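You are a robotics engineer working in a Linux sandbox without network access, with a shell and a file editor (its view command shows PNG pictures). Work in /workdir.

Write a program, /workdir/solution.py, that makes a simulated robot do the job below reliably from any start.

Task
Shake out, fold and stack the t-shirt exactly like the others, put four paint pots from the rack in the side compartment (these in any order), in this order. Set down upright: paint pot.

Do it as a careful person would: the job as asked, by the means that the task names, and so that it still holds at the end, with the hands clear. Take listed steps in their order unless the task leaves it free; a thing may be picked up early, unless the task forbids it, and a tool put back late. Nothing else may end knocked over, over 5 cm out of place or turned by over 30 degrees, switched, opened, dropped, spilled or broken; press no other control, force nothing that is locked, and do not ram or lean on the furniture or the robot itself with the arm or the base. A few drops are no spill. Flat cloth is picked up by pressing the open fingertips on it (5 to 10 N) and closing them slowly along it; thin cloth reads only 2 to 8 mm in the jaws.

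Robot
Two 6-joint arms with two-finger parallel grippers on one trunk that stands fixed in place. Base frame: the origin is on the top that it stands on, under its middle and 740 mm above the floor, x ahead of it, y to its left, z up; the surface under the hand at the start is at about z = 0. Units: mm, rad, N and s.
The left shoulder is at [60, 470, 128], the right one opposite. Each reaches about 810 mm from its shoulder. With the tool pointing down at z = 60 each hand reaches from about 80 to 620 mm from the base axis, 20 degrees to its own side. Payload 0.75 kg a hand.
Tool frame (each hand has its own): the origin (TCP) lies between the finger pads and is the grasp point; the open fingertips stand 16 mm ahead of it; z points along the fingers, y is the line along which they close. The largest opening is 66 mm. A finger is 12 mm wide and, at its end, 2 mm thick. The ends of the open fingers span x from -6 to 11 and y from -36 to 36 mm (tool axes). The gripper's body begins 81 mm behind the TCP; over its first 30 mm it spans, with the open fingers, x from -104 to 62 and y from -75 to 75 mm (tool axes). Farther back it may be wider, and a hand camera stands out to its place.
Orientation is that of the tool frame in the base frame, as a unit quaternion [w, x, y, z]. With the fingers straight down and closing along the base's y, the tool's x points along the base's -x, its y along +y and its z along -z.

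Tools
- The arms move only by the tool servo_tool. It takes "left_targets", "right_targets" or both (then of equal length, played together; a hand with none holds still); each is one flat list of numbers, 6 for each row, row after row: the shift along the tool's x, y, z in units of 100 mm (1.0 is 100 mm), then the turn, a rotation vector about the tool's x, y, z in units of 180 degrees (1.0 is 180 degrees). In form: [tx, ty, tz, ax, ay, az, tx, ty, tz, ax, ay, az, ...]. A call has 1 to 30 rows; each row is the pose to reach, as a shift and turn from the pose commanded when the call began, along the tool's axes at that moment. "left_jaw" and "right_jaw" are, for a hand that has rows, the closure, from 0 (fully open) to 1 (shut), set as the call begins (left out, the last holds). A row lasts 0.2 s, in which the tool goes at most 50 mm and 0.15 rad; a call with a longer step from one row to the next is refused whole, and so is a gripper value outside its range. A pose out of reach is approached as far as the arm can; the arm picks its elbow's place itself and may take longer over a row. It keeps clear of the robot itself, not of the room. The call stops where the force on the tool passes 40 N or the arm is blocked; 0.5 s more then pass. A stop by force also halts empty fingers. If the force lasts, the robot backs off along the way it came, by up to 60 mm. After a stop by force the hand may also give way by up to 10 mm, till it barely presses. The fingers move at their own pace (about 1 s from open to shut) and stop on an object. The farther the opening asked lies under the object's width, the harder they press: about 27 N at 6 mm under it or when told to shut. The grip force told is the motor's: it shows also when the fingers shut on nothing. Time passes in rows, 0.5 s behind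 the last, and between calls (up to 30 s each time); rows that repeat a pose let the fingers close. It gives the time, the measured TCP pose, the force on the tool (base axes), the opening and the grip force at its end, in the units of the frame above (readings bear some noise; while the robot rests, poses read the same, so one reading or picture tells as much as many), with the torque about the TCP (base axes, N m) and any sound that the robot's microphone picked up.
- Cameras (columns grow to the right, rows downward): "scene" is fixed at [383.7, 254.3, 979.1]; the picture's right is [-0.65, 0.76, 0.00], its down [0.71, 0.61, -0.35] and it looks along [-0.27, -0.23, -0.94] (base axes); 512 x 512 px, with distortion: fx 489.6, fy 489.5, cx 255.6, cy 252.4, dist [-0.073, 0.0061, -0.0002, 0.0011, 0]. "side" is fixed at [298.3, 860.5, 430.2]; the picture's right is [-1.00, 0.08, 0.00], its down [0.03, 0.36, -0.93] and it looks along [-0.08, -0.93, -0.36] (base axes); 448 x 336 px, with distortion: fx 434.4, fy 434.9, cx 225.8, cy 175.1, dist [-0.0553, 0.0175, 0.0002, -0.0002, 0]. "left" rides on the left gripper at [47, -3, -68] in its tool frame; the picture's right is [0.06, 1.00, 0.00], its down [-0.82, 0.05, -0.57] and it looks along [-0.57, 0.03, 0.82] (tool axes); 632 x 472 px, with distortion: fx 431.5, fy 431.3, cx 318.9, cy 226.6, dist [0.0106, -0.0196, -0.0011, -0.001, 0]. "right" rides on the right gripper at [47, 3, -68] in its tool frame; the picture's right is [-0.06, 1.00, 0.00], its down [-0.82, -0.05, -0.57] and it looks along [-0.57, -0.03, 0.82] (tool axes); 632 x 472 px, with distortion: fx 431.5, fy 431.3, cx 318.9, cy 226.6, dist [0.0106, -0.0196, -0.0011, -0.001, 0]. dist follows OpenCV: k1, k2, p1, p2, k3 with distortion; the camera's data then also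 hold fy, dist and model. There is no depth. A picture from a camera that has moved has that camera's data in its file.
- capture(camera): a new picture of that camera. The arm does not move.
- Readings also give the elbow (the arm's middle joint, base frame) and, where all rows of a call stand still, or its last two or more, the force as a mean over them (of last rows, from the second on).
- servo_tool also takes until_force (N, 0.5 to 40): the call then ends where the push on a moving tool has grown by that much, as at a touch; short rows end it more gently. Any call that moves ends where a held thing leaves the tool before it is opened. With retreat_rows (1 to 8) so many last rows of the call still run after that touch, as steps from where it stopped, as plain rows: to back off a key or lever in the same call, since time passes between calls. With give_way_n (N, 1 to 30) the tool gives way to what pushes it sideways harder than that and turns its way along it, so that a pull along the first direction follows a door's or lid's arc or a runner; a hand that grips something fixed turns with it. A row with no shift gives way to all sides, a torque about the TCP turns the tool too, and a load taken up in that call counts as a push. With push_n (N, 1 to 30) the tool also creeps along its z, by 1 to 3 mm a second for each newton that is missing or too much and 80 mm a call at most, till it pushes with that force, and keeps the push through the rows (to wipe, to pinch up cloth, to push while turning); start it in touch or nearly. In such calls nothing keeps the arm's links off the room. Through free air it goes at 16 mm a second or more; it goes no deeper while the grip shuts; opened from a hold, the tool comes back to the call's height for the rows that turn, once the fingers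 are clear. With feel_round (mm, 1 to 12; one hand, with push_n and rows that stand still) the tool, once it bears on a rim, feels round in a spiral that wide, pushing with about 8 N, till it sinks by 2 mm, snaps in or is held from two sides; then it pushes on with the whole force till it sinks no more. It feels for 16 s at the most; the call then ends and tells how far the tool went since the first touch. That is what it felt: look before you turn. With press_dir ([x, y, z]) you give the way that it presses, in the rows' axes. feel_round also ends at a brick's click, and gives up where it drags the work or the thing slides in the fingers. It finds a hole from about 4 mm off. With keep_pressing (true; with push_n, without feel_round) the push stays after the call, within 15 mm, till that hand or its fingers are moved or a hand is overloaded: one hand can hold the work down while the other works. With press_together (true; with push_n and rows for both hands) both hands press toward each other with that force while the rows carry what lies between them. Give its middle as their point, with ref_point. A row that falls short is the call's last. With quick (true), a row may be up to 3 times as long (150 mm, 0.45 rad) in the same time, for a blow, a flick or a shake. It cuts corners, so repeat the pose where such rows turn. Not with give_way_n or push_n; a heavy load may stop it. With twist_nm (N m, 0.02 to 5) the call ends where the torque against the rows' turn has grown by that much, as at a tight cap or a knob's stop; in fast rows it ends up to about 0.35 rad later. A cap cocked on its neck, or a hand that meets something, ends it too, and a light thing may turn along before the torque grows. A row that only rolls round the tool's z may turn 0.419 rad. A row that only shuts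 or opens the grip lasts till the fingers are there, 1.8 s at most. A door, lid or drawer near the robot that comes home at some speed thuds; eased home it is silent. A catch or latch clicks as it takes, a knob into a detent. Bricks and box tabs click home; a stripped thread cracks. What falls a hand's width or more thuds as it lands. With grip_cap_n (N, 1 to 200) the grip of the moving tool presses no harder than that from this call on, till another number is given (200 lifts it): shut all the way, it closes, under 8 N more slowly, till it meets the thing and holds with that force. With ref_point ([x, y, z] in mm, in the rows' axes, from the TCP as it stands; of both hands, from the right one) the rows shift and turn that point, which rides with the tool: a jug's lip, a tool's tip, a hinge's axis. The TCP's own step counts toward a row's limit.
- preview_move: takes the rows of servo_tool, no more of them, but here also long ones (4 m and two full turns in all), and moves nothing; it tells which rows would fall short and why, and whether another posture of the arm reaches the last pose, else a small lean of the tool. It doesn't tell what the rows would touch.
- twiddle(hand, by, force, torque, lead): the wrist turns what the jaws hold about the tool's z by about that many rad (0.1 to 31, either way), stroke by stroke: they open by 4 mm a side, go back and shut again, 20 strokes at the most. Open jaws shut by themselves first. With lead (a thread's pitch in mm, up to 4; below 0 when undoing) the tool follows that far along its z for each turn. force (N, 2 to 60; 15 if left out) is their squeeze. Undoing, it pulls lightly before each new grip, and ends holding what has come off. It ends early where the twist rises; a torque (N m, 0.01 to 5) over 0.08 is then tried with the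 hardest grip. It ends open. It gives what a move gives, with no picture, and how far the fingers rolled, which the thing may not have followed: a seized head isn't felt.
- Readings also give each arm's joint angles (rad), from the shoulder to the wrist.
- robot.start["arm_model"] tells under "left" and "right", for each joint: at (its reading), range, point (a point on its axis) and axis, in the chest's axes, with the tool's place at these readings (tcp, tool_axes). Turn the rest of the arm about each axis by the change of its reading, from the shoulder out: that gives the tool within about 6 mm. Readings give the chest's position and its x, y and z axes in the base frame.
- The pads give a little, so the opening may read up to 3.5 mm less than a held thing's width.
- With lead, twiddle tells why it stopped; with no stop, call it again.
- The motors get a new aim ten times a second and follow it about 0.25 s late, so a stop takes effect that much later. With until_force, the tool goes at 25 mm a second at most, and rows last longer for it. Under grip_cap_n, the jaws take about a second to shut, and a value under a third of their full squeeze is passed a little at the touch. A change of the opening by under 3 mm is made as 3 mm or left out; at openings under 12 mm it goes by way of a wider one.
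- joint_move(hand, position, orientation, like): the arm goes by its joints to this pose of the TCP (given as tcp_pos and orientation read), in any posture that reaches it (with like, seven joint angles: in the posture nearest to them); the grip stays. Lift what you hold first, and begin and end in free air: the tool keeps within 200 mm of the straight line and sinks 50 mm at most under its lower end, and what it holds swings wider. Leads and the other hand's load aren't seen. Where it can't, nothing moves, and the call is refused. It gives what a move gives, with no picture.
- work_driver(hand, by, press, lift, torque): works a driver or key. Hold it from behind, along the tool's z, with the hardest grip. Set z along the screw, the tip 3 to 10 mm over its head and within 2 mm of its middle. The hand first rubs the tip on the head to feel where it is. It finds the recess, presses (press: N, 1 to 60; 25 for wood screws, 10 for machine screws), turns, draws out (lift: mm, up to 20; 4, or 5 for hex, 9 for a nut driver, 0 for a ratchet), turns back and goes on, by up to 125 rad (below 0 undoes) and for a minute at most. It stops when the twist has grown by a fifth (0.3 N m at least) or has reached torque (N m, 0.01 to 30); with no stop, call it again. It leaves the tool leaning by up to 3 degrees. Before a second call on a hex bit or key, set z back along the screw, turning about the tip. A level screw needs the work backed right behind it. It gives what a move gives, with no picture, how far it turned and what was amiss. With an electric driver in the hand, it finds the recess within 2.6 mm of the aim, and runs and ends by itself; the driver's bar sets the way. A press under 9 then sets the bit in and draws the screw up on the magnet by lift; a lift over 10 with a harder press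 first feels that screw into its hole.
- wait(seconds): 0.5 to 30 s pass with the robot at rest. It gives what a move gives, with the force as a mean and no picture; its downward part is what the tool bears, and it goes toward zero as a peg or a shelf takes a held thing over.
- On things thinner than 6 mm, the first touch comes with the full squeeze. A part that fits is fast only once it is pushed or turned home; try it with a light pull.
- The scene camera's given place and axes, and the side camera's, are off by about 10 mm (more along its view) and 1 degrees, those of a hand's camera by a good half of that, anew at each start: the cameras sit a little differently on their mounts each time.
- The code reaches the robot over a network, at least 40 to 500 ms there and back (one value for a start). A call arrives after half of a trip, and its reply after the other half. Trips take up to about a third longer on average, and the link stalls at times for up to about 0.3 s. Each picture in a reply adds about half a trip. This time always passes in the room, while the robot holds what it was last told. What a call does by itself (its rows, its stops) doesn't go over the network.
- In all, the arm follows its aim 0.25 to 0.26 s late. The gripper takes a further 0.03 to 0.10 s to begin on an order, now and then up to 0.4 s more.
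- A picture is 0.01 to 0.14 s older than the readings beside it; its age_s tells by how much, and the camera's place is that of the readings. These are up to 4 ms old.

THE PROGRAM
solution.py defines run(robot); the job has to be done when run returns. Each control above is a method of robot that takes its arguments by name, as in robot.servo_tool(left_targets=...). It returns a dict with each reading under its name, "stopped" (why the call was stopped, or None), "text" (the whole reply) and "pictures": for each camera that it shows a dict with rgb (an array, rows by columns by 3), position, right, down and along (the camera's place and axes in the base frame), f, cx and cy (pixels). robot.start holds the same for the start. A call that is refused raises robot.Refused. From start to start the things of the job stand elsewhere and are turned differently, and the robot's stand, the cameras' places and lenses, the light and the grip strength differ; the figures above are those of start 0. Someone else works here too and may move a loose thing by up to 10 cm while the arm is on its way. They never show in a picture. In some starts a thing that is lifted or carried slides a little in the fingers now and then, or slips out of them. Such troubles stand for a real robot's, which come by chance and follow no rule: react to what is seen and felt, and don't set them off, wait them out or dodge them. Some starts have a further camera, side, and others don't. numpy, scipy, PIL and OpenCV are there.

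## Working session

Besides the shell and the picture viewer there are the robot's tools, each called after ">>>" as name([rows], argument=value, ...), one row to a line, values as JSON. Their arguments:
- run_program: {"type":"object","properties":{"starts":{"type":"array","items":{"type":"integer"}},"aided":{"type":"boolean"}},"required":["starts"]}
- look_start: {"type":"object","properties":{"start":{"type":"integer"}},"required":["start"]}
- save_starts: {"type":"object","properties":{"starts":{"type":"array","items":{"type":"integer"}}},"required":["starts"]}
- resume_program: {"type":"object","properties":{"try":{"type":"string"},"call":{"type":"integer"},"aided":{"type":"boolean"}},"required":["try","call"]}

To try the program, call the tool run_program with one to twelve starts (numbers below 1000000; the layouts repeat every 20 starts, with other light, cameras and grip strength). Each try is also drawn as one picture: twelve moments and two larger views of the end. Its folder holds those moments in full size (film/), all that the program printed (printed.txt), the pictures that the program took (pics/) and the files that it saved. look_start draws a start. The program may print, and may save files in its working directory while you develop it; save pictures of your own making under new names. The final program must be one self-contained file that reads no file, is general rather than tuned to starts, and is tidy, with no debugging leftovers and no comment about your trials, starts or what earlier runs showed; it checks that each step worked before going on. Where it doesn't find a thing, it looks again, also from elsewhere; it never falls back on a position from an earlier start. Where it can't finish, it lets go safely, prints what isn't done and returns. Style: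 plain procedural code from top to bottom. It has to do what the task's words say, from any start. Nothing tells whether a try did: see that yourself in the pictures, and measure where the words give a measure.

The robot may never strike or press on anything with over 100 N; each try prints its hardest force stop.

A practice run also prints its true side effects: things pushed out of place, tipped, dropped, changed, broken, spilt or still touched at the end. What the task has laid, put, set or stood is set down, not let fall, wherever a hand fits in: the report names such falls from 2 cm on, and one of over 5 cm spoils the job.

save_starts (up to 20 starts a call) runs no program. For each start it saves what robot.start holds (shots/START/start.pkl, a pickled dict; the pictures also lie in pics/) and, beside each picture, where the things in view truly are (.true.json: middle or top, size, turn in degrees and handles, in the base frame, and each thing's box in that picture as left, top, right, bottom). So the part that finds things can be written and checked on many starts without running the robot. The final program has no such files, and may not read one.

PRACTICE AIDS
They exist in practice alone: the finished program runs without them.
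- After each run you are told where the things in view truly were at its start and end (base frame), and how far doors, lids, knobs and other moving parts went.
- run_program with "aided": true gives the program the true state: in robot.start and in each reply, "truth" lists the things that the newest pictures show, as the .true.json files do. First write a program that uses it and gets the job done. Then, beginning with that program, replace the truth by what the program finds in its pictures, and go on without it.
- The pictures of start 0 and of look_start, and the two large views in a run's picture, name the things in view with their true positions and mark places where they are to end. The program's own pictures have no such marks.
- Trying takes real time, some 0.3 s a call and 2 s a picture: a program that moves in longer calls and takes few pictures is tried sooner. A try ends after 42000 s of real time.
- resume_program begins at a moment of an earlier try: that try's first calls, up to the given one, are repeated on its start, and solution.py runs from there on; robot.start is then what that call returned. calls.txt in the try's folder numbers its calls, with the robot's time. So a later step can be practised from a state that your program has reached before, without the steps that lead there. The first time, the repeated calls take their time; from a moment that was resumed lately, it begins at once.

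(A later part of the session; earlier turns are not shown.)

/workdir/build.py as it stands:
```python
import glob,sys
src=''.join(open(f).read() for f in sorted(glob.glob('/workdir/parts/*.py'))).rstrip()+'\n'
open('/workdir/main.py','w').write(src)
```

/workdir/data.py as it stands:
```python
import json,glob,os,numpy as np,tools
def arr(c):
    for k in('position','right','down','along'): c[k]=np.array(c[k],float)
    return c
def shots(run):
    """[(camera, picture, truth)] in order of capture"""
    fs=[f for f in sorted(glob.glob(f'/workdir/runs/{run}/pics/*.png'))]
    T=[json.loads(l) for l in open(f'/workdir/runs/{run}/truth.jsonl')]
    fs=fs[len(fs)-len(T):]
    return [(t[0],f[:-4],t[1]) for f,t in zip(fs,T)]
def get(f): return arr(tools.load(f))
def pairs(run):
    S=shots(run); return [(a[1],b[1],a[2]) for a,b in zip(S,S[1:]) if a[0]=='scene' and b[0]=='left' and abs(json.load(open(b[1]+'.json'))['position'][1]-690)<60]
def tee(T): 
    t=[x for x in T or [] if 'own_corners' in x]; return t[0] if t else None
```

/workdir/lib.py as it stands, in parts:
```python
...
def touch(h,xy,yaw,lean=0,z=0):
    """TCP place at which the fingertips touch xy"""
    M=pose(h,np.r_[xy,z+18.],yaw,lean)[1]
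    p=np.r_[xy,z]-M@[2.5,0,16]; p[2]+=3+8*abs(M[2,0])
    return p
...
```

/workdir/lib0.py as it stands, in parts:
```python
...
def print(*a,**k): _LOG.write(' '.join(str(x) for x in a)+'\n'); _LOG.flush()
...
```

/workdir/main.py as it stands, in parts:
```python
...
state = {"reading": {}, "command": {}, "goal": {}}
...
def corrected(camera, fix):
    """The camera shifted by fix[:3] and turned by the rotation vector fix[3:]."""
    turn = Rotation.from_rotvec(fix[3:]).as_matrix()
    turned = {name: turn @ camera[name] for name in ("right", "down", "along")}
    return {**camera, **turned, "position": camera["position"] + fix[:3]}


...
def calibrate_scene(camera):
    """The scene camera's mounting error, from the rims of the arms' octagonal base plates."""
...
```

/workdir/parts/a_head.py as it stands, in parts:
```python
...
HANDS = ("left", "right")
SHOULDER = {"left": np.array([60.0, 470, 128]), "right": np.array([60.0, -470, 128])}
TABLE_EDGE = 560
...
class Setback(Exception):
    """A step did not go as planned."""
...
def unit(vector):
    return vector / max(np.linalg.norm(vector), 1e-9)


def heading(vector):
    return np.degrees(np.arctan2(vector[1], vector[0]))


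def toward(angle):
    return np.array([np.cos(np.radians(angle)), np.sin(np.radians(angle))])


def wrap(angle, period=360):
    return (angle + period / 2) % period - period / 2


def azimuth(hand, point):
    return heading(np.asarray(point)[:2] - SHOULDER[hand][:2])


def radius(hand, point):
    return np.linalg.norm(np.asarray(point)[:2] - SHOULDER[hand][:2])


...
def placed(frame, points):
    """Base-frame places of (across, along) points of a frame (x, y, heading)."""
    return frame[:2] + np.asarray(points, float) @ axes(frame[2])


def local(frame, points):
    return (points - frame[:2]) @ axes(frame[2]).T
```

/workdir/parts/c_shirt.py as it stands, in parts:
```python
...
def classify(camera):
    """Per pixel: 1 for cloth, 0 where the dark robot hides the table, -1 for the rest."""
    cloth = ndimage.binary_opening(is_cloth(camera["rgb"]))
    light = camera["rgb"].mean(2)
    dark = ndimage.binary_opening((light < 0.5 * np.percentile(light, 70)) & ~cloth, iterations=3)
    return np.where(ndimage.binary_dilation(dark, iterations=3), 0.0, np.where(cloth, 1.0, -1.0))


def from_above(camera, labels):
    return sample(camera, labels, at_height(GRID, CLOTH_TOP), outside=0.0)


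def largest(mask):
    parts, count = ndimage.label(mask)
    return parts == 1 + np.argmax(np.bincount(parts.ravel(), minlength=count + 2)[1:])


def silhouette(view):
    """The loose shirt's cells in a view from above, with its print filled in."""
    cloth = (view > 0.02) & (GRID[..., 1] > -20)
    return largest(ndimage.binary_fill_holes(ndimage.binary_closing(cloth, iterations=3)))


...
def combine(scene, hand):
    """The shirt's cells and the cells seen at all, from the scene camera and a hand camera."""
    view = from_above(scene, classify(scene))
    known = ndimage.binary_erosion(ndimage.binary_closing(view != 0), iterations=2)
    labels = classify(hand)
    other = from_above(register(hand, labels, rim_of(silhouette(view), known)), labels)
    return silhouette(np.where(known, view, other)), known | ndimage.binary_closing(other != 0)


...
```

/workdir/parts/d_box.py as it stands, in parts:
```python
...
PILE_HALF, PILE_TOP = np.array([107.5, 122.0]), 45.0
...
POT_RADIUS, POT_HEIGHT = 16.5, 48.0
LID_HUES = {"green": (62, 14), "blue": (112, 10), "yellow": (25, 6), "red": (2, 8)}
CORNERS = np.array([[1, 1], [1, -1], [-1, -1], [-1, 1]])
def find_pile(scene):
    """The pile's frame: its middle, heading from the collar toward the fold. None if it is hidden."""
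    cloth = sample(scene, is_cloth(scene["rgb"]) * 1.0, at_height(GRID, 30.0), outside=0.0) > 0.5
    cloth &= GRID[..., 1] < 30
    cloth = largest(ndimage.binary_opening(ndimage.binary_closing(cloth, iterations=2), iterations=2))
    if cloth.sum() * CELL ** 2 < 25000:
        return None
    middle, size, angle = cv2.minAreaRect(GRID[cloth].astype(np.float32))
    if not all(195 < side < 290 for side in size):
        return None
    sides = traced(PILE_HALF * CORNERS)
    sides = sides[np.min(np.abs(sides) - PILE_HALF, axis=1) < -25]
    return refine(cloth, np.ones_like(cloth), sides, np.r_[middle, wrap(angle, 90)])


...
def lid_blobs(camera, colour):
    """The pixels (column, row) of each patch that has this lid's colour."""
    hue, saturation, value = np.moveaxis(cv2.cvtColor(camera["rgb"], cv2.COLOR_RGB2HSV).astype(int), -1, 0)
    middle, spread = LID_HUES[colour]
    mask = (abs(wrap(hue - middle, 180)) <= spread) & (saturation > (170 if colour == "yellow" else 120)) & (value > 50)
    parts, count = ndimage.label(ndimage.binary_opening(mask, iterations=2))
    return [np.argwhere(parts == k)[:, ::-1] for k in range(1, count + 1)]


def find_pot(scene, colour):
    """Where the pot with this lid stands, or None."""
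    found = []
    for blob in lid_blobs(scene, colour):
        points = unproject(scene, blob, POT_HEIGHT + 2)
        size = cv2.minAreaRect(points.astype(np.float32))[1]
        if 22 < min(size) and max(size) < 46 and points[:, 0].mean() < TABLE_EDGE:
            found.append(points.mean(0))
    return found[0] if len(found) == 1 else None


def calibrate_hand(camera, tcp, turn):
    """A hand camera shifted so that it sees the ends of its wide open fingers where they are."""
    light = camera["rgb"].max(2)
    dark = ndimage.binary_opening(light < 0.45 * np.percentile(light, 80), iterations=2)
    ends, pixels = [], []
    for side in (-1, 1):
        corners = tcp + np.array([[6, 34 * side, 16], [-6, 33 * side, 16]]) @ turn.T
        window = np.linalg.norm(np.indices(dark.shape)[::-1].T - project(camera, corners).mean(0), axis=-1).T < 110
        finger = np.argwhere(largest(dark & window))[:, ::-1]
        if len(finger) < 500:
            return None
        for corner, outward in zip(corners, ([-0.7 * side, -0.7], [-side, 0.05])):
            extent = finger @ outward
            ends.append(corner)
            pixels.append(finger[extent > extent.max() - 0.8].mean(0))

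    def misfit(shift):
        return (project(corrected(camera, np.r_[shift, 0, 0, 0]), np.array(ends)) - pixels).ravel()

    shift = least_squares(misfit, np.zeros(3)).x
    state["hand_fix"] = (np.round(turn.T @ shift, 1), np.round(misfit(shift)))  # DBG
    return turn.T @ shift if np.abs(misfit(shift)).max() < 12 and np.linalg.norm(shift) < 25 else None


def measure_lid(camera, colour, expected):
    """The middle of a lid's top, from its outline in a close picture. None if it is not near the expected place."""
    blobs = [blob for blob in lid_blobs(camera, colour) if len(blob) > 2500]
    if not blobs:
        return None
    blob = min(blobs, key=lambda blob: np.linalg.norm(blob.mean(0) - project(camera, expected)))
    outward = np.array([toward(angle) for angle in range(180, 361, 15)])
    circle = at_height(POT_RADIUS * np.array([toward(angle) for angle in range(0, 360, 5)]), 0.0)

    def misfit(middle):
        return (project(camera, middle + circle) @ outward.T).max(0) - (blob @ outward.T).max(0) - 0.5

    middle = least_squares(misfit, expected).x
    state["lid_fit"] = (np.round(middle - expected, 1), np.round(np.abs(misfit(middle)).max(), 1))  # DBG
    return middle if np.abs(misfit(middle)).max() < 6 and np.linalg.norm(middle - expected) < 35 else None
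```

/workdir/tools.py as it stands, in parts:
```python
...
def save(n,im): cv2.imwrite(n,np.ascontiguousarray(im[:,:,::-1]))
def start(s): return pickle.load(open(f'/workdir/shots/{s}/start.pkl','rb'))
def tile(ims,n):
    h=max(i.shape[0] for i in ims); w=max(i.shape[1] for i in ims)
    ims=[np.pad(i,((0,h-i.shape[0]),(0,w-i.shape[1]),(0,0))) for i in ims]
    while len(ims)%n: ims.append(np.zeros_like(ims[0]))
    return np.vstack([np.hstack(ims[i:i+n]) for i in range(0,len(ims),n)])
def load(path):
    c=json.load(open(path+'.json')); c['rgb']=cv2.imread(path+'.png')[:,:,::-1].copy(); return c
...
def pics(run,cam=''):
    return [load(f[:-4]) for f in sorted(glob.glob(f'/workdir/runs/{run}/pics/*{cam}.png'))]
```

View /workdir/v/a.png

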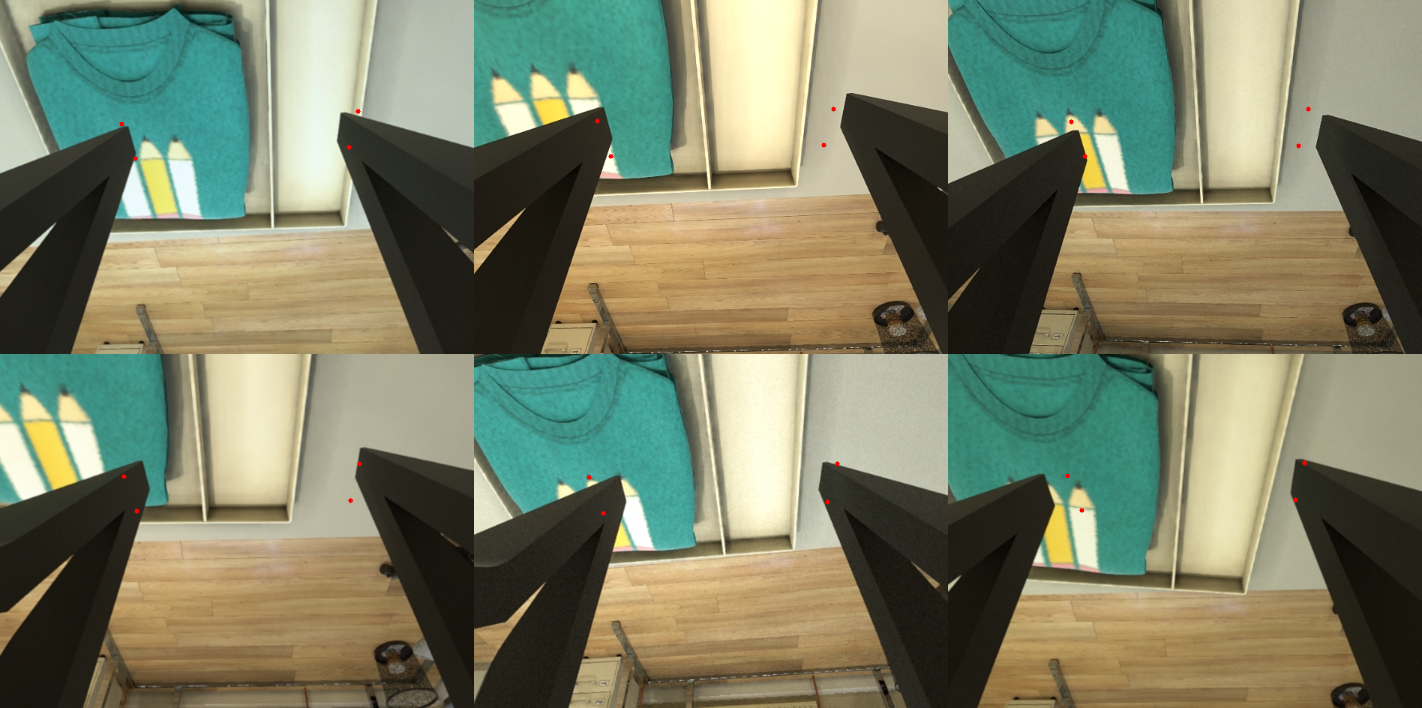

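```bash
cd /workdir && sed -i 's/light < 0.45 \* np.percentile(light, 80), iterations=2/light < 0.33 * np.percentile(light, 80), iterations=2/; s/"yellow": (25, 6)/"yellow": (27, 5)/; s/(saturation > (170 if colour == "yellow" else 120))/(saturation > 115)/' parts/d_box.py && sed -i 's/\[\[6, 34 \* side, 16\], \[-6, 33 \* side, 16\]\]/[[5, 34 * side, 16], [-4.5, 33 * side, 16]]/' parts/d_box.py && python build.py && cat > t10.py <<'EOF'
from data import *; from tools import *; import main as M, glob
from scipy.spatial.transform import Rotation as Rot
np.set_printoptions(precision=1,suppress=True,linewidth=200)
R_=[]
for s in range(20):
    st=start(s); q=st['right_orientation']; R=Rot.from_quat([*q[1:],q[0]]).as_matrix()
    r=M.calibrate_hand(st['pictures']['right'],np.array(st['right_tcp_pos']),R); 
    sc=st['pictures']['scene']; sc=M.corrected(sc,M.calibrate_scene(sc))
    T=json.load(open(glob.glob(f'shots/{s}/**/*scene.true.json',recursive=True)[0])); T=T if isinstance(T,list) else T['things'] if 'things' in T else list(T.values())[0]
    pots=np.array([x['centre'][:2] for x in T if x['name']=='paint pot']); f=[M.find_pot(sc,c) for c in M.LID_HUES]
    print(s,r is not None,*M.state['hand_fix'],[None if a is None else np.int32(np.round(a-pots[np.argmin(np.linalg.norm(pots-a,axis=1))])).tolist() for a in f])
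    if r is not None: R_.append(r)
print(np.mean(R_,0),np.std(R_,0))
ims=[cv2.resize(c['rgb'],None,fx=.5,fy=.5) for c in pics('005_start1','right')[1:]]
save('v/a.png',tile(ims,4))
EOF
python t10.py; sed -n 1,60p runs/005_start1/solution.py
```

```text
0 True [ 3.3  2.1 -6.7] [-2. -2.  2. -1.  1.  0. -2.  2.] [[-1, 0], [0, 0], [-1, -1], [-1, -1]]
1 True [-5.6 -2.9  1.6] [-2. -1.  2. -0.  2. -0. -2.  1.] [[0, 0], [0, 0], [-1, -1], [0, -1]]
2 True [-8.4  1.1  2.9] [-2. -1.  2. -0.  1.  0. -2.  1.] [[1, -2], [1, -2], [0, -4], [1, -3]]
3 True [-0.8 -2.7  5.4] [-2. -1.  2. -3.  2.  2. -2.  2.] [[0, 1], [0, 1], [0, 0], [1, -1]]
4 True [-3.3 -7.5  3. ] [-2. -0.  2.  1.  2. -1. -2.  0.] [[0, -2], [0, -2], None, [0, -3]]
5 True [-5.6  9.1  4.4] [-2. -0.  2. -0.  1. -2. -2.  2.] [[-1, -1], [-1, 0], [-1, 0], [0, -1]]
6 True [-2.  -3.  -7.8] [-2. -2.  2.  0.  2. -0. -2.  2.] [[-1, 1], [-2, 0], None, [-2, 0]]
7 True [ 0.7  1.5 -2.1] [-2.  0.  3.  1.  1. -2. -2.  1.] [[0, 1], [0, 1], [0, 0], [0, 0]]
8 True [-13.1  -3.6   9.3] [-2. -1.  3. -0.  2.  0. -2.  1.] [[1, 2], [0, 2], [1, 2], [0, 1]]
9 True [-5.6  0.4 -9.4] [-2. -3.  2. -0.  2.  0. -2.  3.] [[-2, 1], [-1, 1], None, [-1, 0]]
10 True [-6.8  2.  -6.1] [-2.  0.  3.  1.  1. -2. -2.  0.] [[0, -1], [0, -1], [1, -2], [1, -2]]
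11 True [  6.8  -2.2 -16.3] [-2. -2.  2. -1.  1.  1. -2.  2.] [[0, -1], [0, -1], [0, -2], [0, -1]]
12 True [-8.7 -1.9  0.5] [-2. -2.  2. -1.  2.  1. -2.  2.] [[0, 0], [-1, 0], [1, -1], [1, -1]]
13 True [-5.7  4.1  4.2] [-2.  1.  3.  2.  1. -3. -2.  0.] [[-1, 3], [-1, 3], [-2, 2], [-1, 0]]
14 True [-4.8  4.2  6.4] [-2. -1.  2. -1.  2.  0. -2.  2.] [[2, 1], [1, 0], [2, -1], [2, -1]]
15 True [-4.5  7.2 -0.9] [-2. -1.  2. -1.  2. -1. -2.  3.] [[1, 3], [1, 3], [2, 2], [2, 1]]
16 True [-4.5  0.6  0.2] [-2. -1.  2. -1.  2. -0. -2.  2.] [[-1, 2], [-1, 2], [-2, 0], [-2, 0]]
17 True [-7.1 -4.1  1.1] [-2. -3.  2. -2.  2.  2. -3.  3.] [[0, 0], [0, -1], [0, -3], [0, -2]]
18 True [ 6.  -3.1 -9.2] [-2. -2.  2. -1.  2. -0. -2.  3.] [[2, -4], [1, -4], [3, -6], [2, -4]]
19 False [ 12.1 -16.9 -11.4] [ -4. -38.   3.  -9.   1.  30.   1.  17.] [[-1, -1], [0, -1], [-1, -2], [-1, -2]]
[-3.7  0.1 -1. ] [4.9 4.  6.4]
import sys; sys.path.insert(0,'/workdir')
from lib import *
def pots(robot):
    go(**PARK); cam=cap('scene')
    T=sorted([x['centre'] for x in LAST['truth'] if x['name']=='paint pot'],key=lambda c:-c[1])
    C=[x for x in LAST['truth'] if x['name']=='side compartment'][0]['top']
    for k,p in enumerate(T):
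        go(right=[(p[0],p[1],160,90),(p[0],p[1],110,90)],jaws={'right':66}); cap('right')
        go(right=(p[0],p[1],42),step=25); cap('right')
        grip(right=0,opts={'grip_cap_n':12})
        q=[C[0]+55-52*k,C[1]]; y=0 if k%2 else 90
        go(right=[(p[0],p[1],130),(*q,130,y),(*q,70)]); go(right=(*q,36),step=10)
        grip(right=50); go(right=(*q,150)); cap('right')
    go(right=PARK['right'])
    for p in [(300,130,200,-60),(450,100,300,0),(300,0,200,-90),(200,0,130,-60)]:
        go(left=p); cap('left')
    go(left=PARK['left']); cap('scene')
def run(robot):
    init(robot); s=startno()
    if s in (1,2,5): return pots(robot)
    go(left=PARK['left'],right=(280,-150,200,60)); cam=cap('scene')
    t=tee(); c=np.array(t['centre']); p=np.array(t['own_corners'][3]); d=(p-c)[:2]; d/=np.linalg.norm(d)
    yaw=near_yaw('left',p,np.degrees(np.arctan2(d[1],d[0])))
    pinch(left=(*(p[:2]-d*5),yaw))
    go(left=[(*p[:2],150),(310,200,400),(300,130,560,-70)])
    a=CMD['left']; play({'left':[(a[0]+[0,0,-70],a[1]),a]*2+[a]},quick=True)
    go(left=[(300,130,450),(300,620,50,-90)])
    m=cells(shirt_mask(cap('scene'))); L=pos('left')[:2]
    D=np.linalg.norm(m-L,axis=1); tip=m[np.argmax(D)]; inw=m[np.linalg.norm(m-tip,axis=1)<40].mean(0)-tip; inw/=np.linalg.norm(inw)
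    q=tip+inw*14; d=np.linalg.norm(np.r_[q,18]-pos('left')); log('tip',tip,'d',d)
    pinch(opening=36,right=(*q,near_yaw('right',q,np.degrees(np.arctan2(inw[1],inw[0])))))
    d+=10
    ok=go(left=[(280,80+d,200),(220,75+d,420)],right=[(280,90,200,90),(220,75,420)])
    shake(); cap('side')
    go(left=[(200,75+d,350),(530,75+d,36)],right=[(200,75,350),(530,75,36)],step=40)
    cam=cap('scene'); t=tee(); oc=np.array(t['own_corners']); k=np.argmin(np.linalg.norm(oc-pos('right'),axis=1)); log('right holds',k)
    if k==1:
        m=cells(shirt_mask(cam)); m=m[m[:,1]>100]; tip=m[m[:,0]<m[:,0].min()+4].mean(0)
        grip(left=45); go(left=(*CMD['left'][0][:2],130))
        d=np.linalg.norm(tip+[14,0]-pos('right')[:2]); log('shoulder',tip,d)
        u=tip-pos('right')[:2]; pinch(left=(*(tip+[14,0]),near_yaw('left',tip,np.degrees(np.arctan2(u[1],u[0])),-60)))
        d=min(d+5,440)
        go(left=[(300,380,220),(500,80+d,450,-90)],right=[(480,80,220),(500,80,430)]); shake(); cap('side')
        go(left=[(520,80+d,400),(190,80+d,36)],right=[(520,80,400),(190,80,36)],step=40)
    else:
        grip(left=45,right=45); go(left=(*CMD['left'][0][:2],130),right=(*CMD['right'][0][:2],130))
        a,b=sorted(oc[:2,:2].tolist(),key=lambda v:v[1])
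        pinch(left=(b[0]+14,b[1]-14,-90),right=(a[0]+14,a[1]+14,90))
        d=325
        go(left=[(260,b[1],200),(400,100+d,500)],right=[(260,a[1],200),(400,100,500)]); shake(); cap('side')
        go(left=[(500,90+d,400),(170,90+d,36)],right=[(500,90,400),(170,90,36)],step=40)
    grip(left=45,right=45); go(**{h:[(*CMD[h][0][:2],150),PARK[h]] for h in HANDS}); cap('scene')
    go(left=(230,330,420,0)); cap('left')
```

View /workdir/v/a.png

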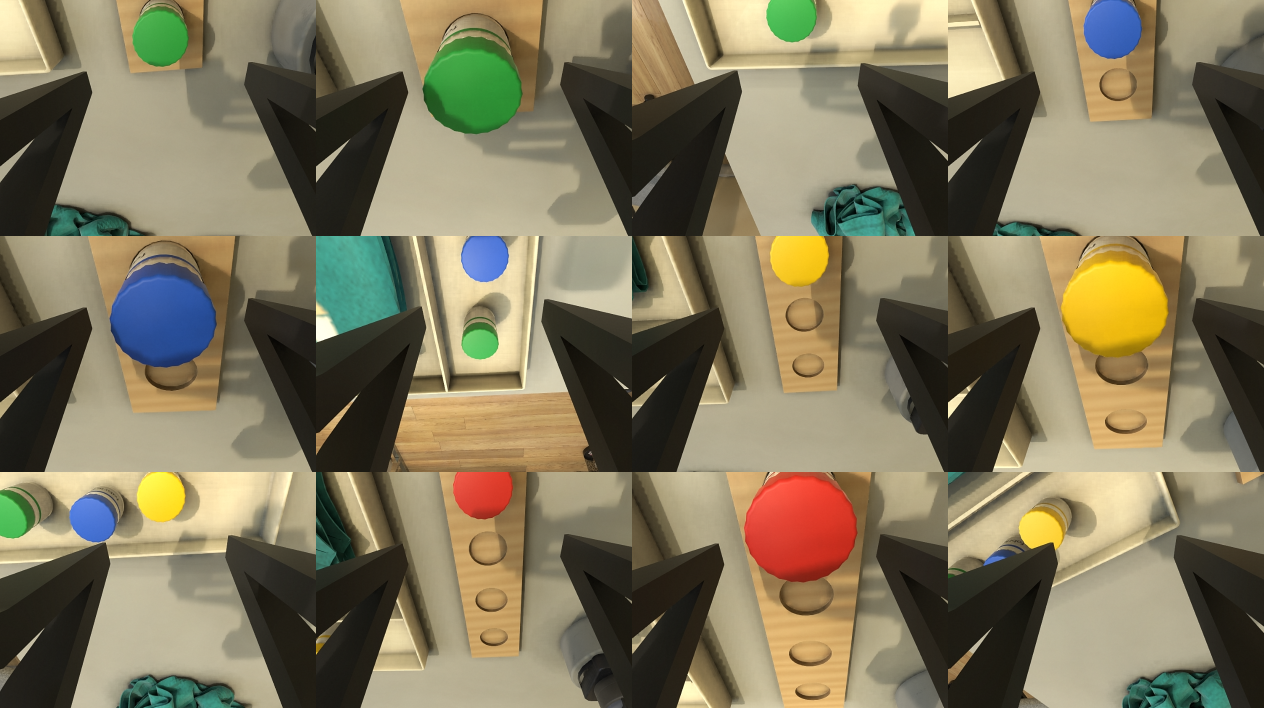

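```bash
cd /workdir && cat > dbg.py <<'EOF'
"""development logging only"""
import numpy as np, json, os, time, pickle
np.set_printoptions(precision=1,suppress=True,linewidth=200,legacy='1.25')
_LOG=open('log.txt','a'); N=[0]; T=[time.time()]
def log(*a): _LOG.write(' '.join(str(np.round(x,2)) if isinstance(x,float) else str(x) for x in a)+'\n'); _LOG.flush()
def startno(): return int(os.getcwd().split('start')[-1].split('_')[0])
def runno(): return int(os.path.basename(os.getcwd()).split('_')[0])
def called(state,name,arguments,r):
    N[0]+=1; dt=time.time()-T[0]; T[0]=time.time()
    if name=='capture':
        c=arguments['camera']; t=[x for x in r.get('truth') or [] if 'own_corners' in x]
        log(f'#{N[0]} cap',c,*[f"TRUE {np.int32(x['own_corners']).tolist()} {np.int32(x['neck']).tolist()} {x['lies_open']} {x['top_z']}" for x in t])
        with open('truth.jsonl','a') as f: f.write(json.dumps([c,r.get('truth'),N[0]])+'\n')
        return
    s=f"#{N[0]}[{dt:.0f}s] {name[:5]} t={r['clock']:.1f} {(r['stopped'] or '')[:90]}"
    for h in('left','right'):
        p=np.array(r[h+'_tcp_pos']); s+=f" | {h[0]} {np.round(p).astype(int)} e={np.round(p-state['goal'][h][:3]).astype(int)} F={np.int32(r[h+'_contact_force'])} w={r[h+'_gripper_width']}"
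    log(s)
    with open('text.txt','a') as f: f.write(f'#{N[0]} '+r['text']+'\n')
def first_scene(robot):
    if robot.start['clock']==0: return robot.start['pictures']['scene']
    return pickle.load(open(f'/workdir/shots/{startno()}/start.pkl','rb'))['pictures']['scene']
EOF
python - <<'EOF'
import re
p='/workdir/parts/a_head.py'; s=open(p).read()
s=s.replace("from scipy.spatial.transform import Rotation\n","from scipy.spatial.transform import Rotation\nimport sys; sys.path.insert(0, '/workdir'); import dbg; from dbg import log  # DBG\n")
open(p,'w').write(s)
p='/workdir/parts/c_shirt.py'; s=open(p).read()
s=s.replace('''    """The shirt's cells and the cells seen at all, from the scene camera and a hand camera."""''','''    """From two cameras: the shirt's cells, the cells seen at all, and whether the print shows."""''')
s=s.replace('''    return silhouette(np.where(known, view, other)), known | ndimage.binary_closing(other != 0)
''','''    both = np.where(known, view, other)
    mask = silhouette(both)
    state["print"] = area(mask & (both < -0.5))  # DBG
    return mask, known | ndimage.binary_closing(other != 0), area(mask & (both < -0.5)) > 2000
''')
s=s.replace('''def largest(mask):''','''def area(mask):
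    return mask.sum() * CELL ** 2


def largest(mask):''')
open(p,'w').write(s)
p='/workdir/parts/d_box.py'; s=open(p).read()
s=s.replace("cloth.sum() * CELL ** 2 < 25000","area(cloth) < 25000").replace("range(180, 361, 15)","range(0, 181, 15)")
s=s.replace('''def find_pot(scene, colour):''','''def find_pot(scene, colour, pile):''')
s=s.replace('''        if 22 < min(size) and max(size) < 46 and points[:, 0].mean() < TABLE_EDGE:
''','''        beside_pile = np.any(np.abs(local(pile, points.mean(0))) > PILE_HALF + 5)
        if 22 < min(size) and max(size) < 46 and beside_pile and points[:, 0].mean() < TABLE_EDGE:
''')
open(p,'w').write(s)
EOF
cat > parts/e_motion.py <<'EOF'
# ---------------------------------------------------------------- moving the arms
# A hand's goal is (x, y, z, yaw, lean). It points down, unless it has to tilt outward to reach.

PARK = {"left": (400, 660, 340, -106, 0), "right": (280, -430, 280, 20, 0)}
TILTS = np.arange(0, 130, 0.5)


def call(name, **arguments):
    robot = state["robot"]
    try:
        reply = getattr(robot, name)(**arguments)
    except robot.Refused as refusal:
        for hand in HANDS:
            adopt_reading(hand)
        raise Setback(f"{name} was refused: {refusal}")
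    state["reading"].update(reply)
    dbg.called(state, name, arguments, reply)  # DBG
    return reply


def look(camera):
    picture = call("capture", camera=camera)["pictures"][camera]
    return corrected(picture, state["scene_fix"]) if camera == "scene" else picture


def tcp(hand):
    return np.array(state["reading"][hand + "_tcp_pos"], float)


def tool_axes(hand):
    return Rotation.from_quat(np.roll(state["reading"][hand + "_orientation"], -1)).as_matrix()


def force(hand):
    return np.array(state["reading"][hand + "_contact_force"], float)


def opening(hand):
    return state["reading"][hand + "_gripper_width"]


def holds_cloth(hand):
    return 0.8 < opening(hand) < 22


def adopt_reading(hand):
    """Makes the measured pose the commanded one, as the robot itself does after a stop."""
    turn = tool_axes(hand)
    axis = np.cross(turn[:, 2], [0, 0, -1.0])
    upright = Rotation.from_rotvec(unit(axis) * np.arctan2(np.linalg.norm(axis), -turn[2, 2])).as_matrix() @ turn
    outward = azimuth(hand, tcp(hand))
    state["command"][hand] = (tcp(hand), turn)
    state["goal"][hand] = np.r_[tcp(hand), outward + wrap(heading(-upright[:, 0]) - outward), 0]


def tipped(tilts, angle):
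    return Rotation.from_rotvec(np.radians(np.reshape(tilts, (-1, 1))) * np.r_[toward(angle - 90), 0]).as_matrix()


def pose(hand, goal):
    """The pose to command for a goal: raised by the arm's sag, with the least tilt that the arm needs."""
    place = goal[:3] + [0, 0, 21 * min(1, (radius(hand, goal) / 620) ** 2)]
    down = Rotation.from_euler("z", goal[3], degrees=True).as_matrix() @ np.diag([-1.0, 1, -1])
    turns = tipped(TILTS, azimuth(hand, goal)) @ tipped(goal[4], goal[3])[0] @ down
    wrist = place - 200 * turns[:, :, 2] - SHOULDER[hand]
    stretch, level = np.linalg.norm(wrist, axis=1), np.linalg.norm(wrist[:, :2], axis=1)
    rise = np.arctan2(wrist[:, 2], level) - np.arccos(np.clip(stretch / 606, 0, 1))
    forearm = np.c_[wrist[:, :2] * (np.cos(rise) / level)[:, None], np.sin(rise)]
    bend = np.degrees(np.arccos(np.clip((forearm * turns[:, :, 2]).sum(1), -1, 1)))
    excess = np.maximum(stretch - 590, bend - 118)
    if excess.min() > 10: log('  !! out of reach', hand, np.round(goal), round(excess.min()))  # DBG
    return place, turns[np.argmax(excess <= max(0, excess.min() + 1))]


def play(paths, jaws=None, **options):
    """Sends lists of poses as rows; jaws are openings in mm."""
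    for first in range(0, len(next(iter(paths.values()))), 30):
        arguments = dict(options)
        for hand, path in paths.items():
            origin, basis = state["command"][hand]
            rows = [np.r_[basis.T @ (place - origin) / 100, Rotation.from_matrix(basis.T @ turn).as_rotvec() / np.pi]
                    for place, turn in path[first:first + 30]]
            arguments[hand + "_targets"] = np.ravel(rows).tolist()
            state["command"][hand] = path[first:first + 30][-1]
            if jaws and hand in jaws:
                arguments[hand + "_jaw"] = 1 - jaws[hand] / 66
        reply = call("servo_tool", **arguments)
        if reply["stopped"] or "out of reach" in reply["text"]:
            for hand in paths:
                adopt_reading(hand)
            raise Setback(reply["stopped"] or "a pose was out of reach")


def between(first, second, share):
    swing = Rotation.from_matrix(first[1].T @ second[1]).as_rotvec()
    return first[0] + (second[0] - first[0]) * share, first[1] @ Rotation.from_rotvec(swing * share).as_matrix()


def paced(paths, step):
    """The paths resampled together, so that no row shifts by more than step or turns too far."""
    cost = 1e-9
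    for path in paths.values():
        places, turns = np.array([p for p, _ in path]), Rotation.from_matrix([t for _, t in path])
        cost = np.maximum(cost, np.linalg.norm(np.diff(places, axis=0), axis=1) / step)
        cost = np.maximum(cost, (turns[:-1].inv() * turns[1:]).magnitude() / 0.14)
    total = np.r_[0, np.cumsum(cost)]
    marks = np.interp(np.linspace(0, total[-1], int(np.ceil(total[-1])) + 1)[1:], total, np.arange(len(total)))
    indices = np.minimum(marks.astype(int), len(total) - 2)
    return {hand: [between(path[i], path[i + 1], mark - i) for mark, i in zip(marks, indices)]
            for hand, path in paths.items()}


def go(ways, jaws=None, step=48):
    """Moves the hands through equally many goals each; a yaw or lean that is left out stays."""
    paths = {}
    for hand, way in ways.items():
        paths[hand] = [state["command"][hand]]
        for point in way:
            start = state["goal"][hand]
            end = np.r_[point, start[len(point):]]
            place, turn = pose(hand, start)
            shift = paths[hand][-1][0] - place
            swing = Rotation.from_matrix(turn.T @ paths[hand][-1][1]).as_rotvec()
            for share in np.linspace(0, 1, 13)[1:]:
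                place, turn = pose(hand, start + (end - start) * share)
                paths[hand].append((place + shift * (1 - share), turn @ Rotation.from_rotvec(swing * (1 - share)).as_matrix()))
            state["goal"][hand] = end
    play(paced(paths, step), jaws)


def grip(jaws, **options):
    play({hand: [state["command"][hand]] for hand in jaws}, jaws, **options)


def jump(hand, goal):
    """Goes by the joints, which also clears any offset that a stop has left in the command."""
    goal = state["goal"][hand] = np.array(goal, float)
    place, turn = state["command"][hand] = pose(hand, goal)
    like = list(state["reading"][hand + "_joint angles"])
    like[4], like[6] = 0.0, float(np.radians(goal[3] - azimuth(hand, goal)))
    orientation = np.roll(Rotation.from_matrix(turn).as_quat(), 1)
    if call("joint_move", hand=hand, position=place.tolist(), orientation=orientation.tolist(), like=like)["stopped"]:
        adopt_reading(hand)
        raise Setback(f"the {hand} arm was stopped")


def park():
    if any(np.abs(state["goal"][hand] - PARK[hand]).max() > 1 or opening(hand) < 60 for hand in HANDS):
        go({hand: [PARK[hand]] for hand in HANDS}, jaws=dict.fromkeys(HANDS, 66))


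def press(places):
    """From just above these TCP places, lowers each hand till it bears on what is below."""
    rest = {hand: min(force(hand)[2], 4) for hand in places}
    give = {hand: 0.15 + 3 * (radius(hand, place) / 1000) ** 2 for hand, place in places.items()}
    ways = {hand: [place - (tcp(hand) - state["goal"][hand][:3]) - [0, 0, 4 * give[hand] - 1]]
            for hand, place in places.items()}
    for _ in range(6):
        go(ways, step=20)
        push = {hand: force(hand)[2] - rest[hand] for hand in places}
        log('   press', *[(h, np.round(tcp(h) - places[h], 1).tolist(), round(push[h], 1)) for h in places])  # DBG
        ways = {hand: [state["goal"][hand][:3] - [0, 0, np.clip((7 - push[hand]) * give[hand], 2, 10)]]
                for hand in places if push[hand] < 4}
        if not ways:
            break


EOF
cat > parts/f_cloth.py <<'EOF'
# ---------------------------------------------------------------- handling cloth

def survey():
    """Parks the hands and looks at the shirt on the table."""
    park()
    scene = look("scene")
    state["last_view"] = from_above(scene, classify(scene))
    return combine(scene, look("left"))


def check_unmoved():
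    """Compares what the scene camera sees now with the last survey."""
    before = state.pop("last_view", None)
    if before is not None:
        scene = look("scene")
        changed = (before * from_above(scene, classify(scene)) < -0.5) & (GRID[..., 1] > 60) & (GRID[..., 0] < TABLE_EDGE)
        log('   changed', area(ndimage.binary_opening(changed, iterations=4)))  # DBG
        if area(ndimage.binary_opening(changed, iterations=4)) > 3000:
            raise Setback("the shirt has been moved")


def can_pinch(hand, points):
    distance = np.linalg.norm(points - SHOULDER[hand][:2], axis=-1)
    return (distance > 160) & (distance < 745) & (points[..., 0] < TABLE_EDGE - 22) & (points[..., 0] > 22)


def nearest_spot(hand, mask, point, margin=10):
    """The place nearest to a point where this hand can pinch the cloth."""
    cells = GRID[(CELL * ndimage.distance_transform_edt(mask) >= margin) & can_pinch(hand, GRID)]
    if not len(cells):
        raise Setback(f"the {hand} hand cannot reach the shirt")
    return cells[np.argmin(np.linalg.norm(cells - point, axis=1))]


def inside_tip(mask, tip, inset=17):
    cells = GRID[mask]
    return tip + inset * unit(cells[np.linalg.norm(cells - tip, axis=1) < 45].mean(0) - tip)


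def corner_spot(mask, frame, point, outward):
    """A place to pinch just inside the silhouette's corner, near a point of the shirt's frame."""
    cells = GRID[mask]
    distance = np.linalg.norm(cells - placed(frame, point), axis=1)
    cells = cells[distance < max(55, distance.min() + 25)]
    return inside_tip(mask, cells[np.argmax(local(frame, cells) @ outward)], 19)


def aimed(hand, spot, yaw=None):
    """A pinch at a spot; a hand that has to tilt far keeps its yaw outward, so that both fingers touch."""
    outward = azimuth(hand, spot)
    if yaw is None:
        return (*spot, outward, 0)
    freedom = np.interp(radius(hand, spot), [570, 650], [90, 0])
    return (*spot, outward + np.clip(wrap(yaw - outward, 180), -freedom, freedom), 0)


def pinch(spots, width=38, height=0.0):
    """Presses the open fingertips on the cloth at each (x, y, yaw, lean) and closes them."""
    places = {}
    for hand, (x, y, yaw, lean) in spots.items():
        turn = pose(hand, np.array([x, y, height + 18, yaw, lean]))[1]
        places[hand] = np.array([x, y, height + 3 + 8 * abs(turn[2, 0])]) - turn @ [2.5, 0, 16]
    go({hand: [(*place[:2], max(state["goal"][hand][2], place[2] + 70), *spots[hand][2:]),
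               place + [0, 0, 70], place + [0, 0, 22]] for hand, place in places.items()}, dict.fromkeys(spots, width))
    check_unmoved()
    for _ in range(2):
        press(places)
        grip(dict.fromkeys(places, 0))
        places = {hand: place for hand, place in places.items() if not holds_cloth(hand)}
        if not places:
            return
        log('   MISSED', list(places))  # DBG
        go({hand: [place + [0, 0, 45]] for hand, place in places.items()})
        grip(dict.fromkeys(places, width + 14))
        go({hand: [place + [0, 0, 22]] for hand, place in places.items()})
    raise Setback("the fingers did not catch the cloth")


def check_held(*hands):
    if not all(holds_cloth(hand) for hand in hands):
        raise Setback("the shirt slipped from the fingers")


def shake(*hands, depth=80):
    strokes = [depth, 0, depth, 0, 0]
    play({hand: [(state["command"][hand][0] - [0, 0, stroke], state["command"][hand][1]) for stroke in strokes]
          for hand in hands}, quick=True)
    check_held(*hands)


def let_go(*hands, brush=(0, 0)):
    """Opens the hands and draws them back, after brushing the pinched tuft flat if asked to."""
    grip(dict.fromkeys(hands, 42))
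    ways = {}
    for hand in hands:
        place = state["goal"][hand][:3] + np.r_[brush, 0]
        back = place - 35 * state["command"][hand][1][:, 2]
        ways[hand] = [place, back + [0, 0, 15], back + [0, 0, 110]]
    go(ways)


def hold_line():
    """The heading and the distance from the right hand to the left one."""
    line = state["goal"]["left"][:2] - state["goal"]["right"][:2]
    return 90 + wrap(heading(line) - 90), np.linalg.norm(line)


def carry(*stations, step=48):
    """Moves both hands as one. A station is the right hand's x, y, z and the left one's heading and distance."""
    now = np.r_[state["goal"]["right"][:3], hold_line()]
    spin = {hand: state["goal"][hand][3] - now[3] for hand in HANDS}
    ways = {hand: [] for hand in HANDS}
    for station in np.array(stations, float):
        for x, y, z, angle, span in np.linspace(now, station, 2 + int(abs(station[3] - now[3]) / 15))[1:]:
            for hand, place in (("right", [x, y]), ("left", [x, y] + span * toward(angle))):
                outward = azimuth(hand, place)
                ways[hand].append((*place, z, np.clip(spin[hand] + angle, outward - 140, outward + 140)))
        now = station
    go(ways, step=step)
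    check_held(*HANDS)


HANG = {"left": (215, 130, 640, -20, 0), "right": (260, 130, 590, 60, 0)}
TRAIL = {"left": [(215, 130, 560), (330, 670, 45)], "right": [(270, 165, 480), (290, 215, 50)]}


def withdraw(hand):
    """Opens a hand, lifts it and parks it."""
    x, y, z = state["goal"][hand][:3]
    grip({hand: 50})
    if z < 170:
        back = np.array([x, y]) - 40 * toward(azimuth(hand, (x, y))) * (radius(hand, (x, y)) > 600)
        go({hand: [(*back, z + 110)]})
    go({hand: [PARK[hand]]})
    jump(hand, PARK[hand])


def recover():
    """After a setback: lays down on the free table whatever cloth is still held, and parks both hands."""
    for _ in range(4):
        try:
            holders = [hand for hand in HANDS if holds_cloth(hand)]
            aloft = [hand for hand in holders if tcp(hand)[2] > 75 or tcp(hand)[1] < 50]
            keeper = aloft[0] if aloft else None
            for hand in HANDS:
                if hand != keeper:
                    withdraw(hand)
            if keeper:
                x, y, z = state["goal"][keeper][:3]
                inward = SHOULDER[keeper][:2] + toward(azimuth(keeper, (x, y))) * np.clip(radius(keeper, (x, y)), 300, 600)
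                go({keeper: [(*inward, max(z, 600)), HANG[keeper], *TRAIL[keeper]]})
                withdraw(keeper)
            return
        except Setback as setback:
            log('  RECOVER', setback)  # DBG
            continue


EOF
grep -h stretch runs/007_start{1,3,5,7}/log.txt | awk '{printf "%s/%s:%s  ", $2,$3,$4; if($2+0>=545||0) print ""}' | cut -c1-400 | head -30
```

```text
465/458:-2.6  485/476:-3.3  505/495:-5.5  525/514:-6.7  545/532:-9.5  
466/457:-3.9  486/478:-3.5  506/498:-4.7  526/518:-5.9  546/537:-7.2  
492/484:-4.8  512/503:-3.9  532/521:-7.0  552/540:-10.3  
525/513:-4.8  545/535:-5.8  
483/472:-3.2  503/492:-4.8  523/511:-4.3  543/530:-7.3  563/547:-9.0  
486/476:-3.1  506/496:-4.0  526/516:-5.1  546/533:-8.4  
516/511:-4.1  536/529:-5.7  556/547:-7.8  
509/504:-3.1  529/523:-5.4  549/539:-7.6  
513/506:-3.4  533/526:-6.6  553/544:-7.3  
518/513:-4.0  538/533:-6.9  558/550:-9.2  
489/476:-4.3  509/496:-3.6  529/516:-6.6  549/535:-8.4  
532/522:-5.1  552/541:-5.7  
537/527:-5.3  557/546:-6.7  
541/531:-4.4  561/550:-5.5  
502/491:-4.6  522/511:-4.6  542/530:-7.1  562/550:-9.1  
479/468:-3.7  499/487:-4.7  519/505:-5.2  539/524:-6.0  559/543:-8.8  
506/498:-4.7  526/519:-4.1  546/538:-3.5  
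547/537:-5.4  
550/538:-5.5  
541/531:-4.2  561/551:-4.9  
544/534:-5.1  564/554:-5.3  
```

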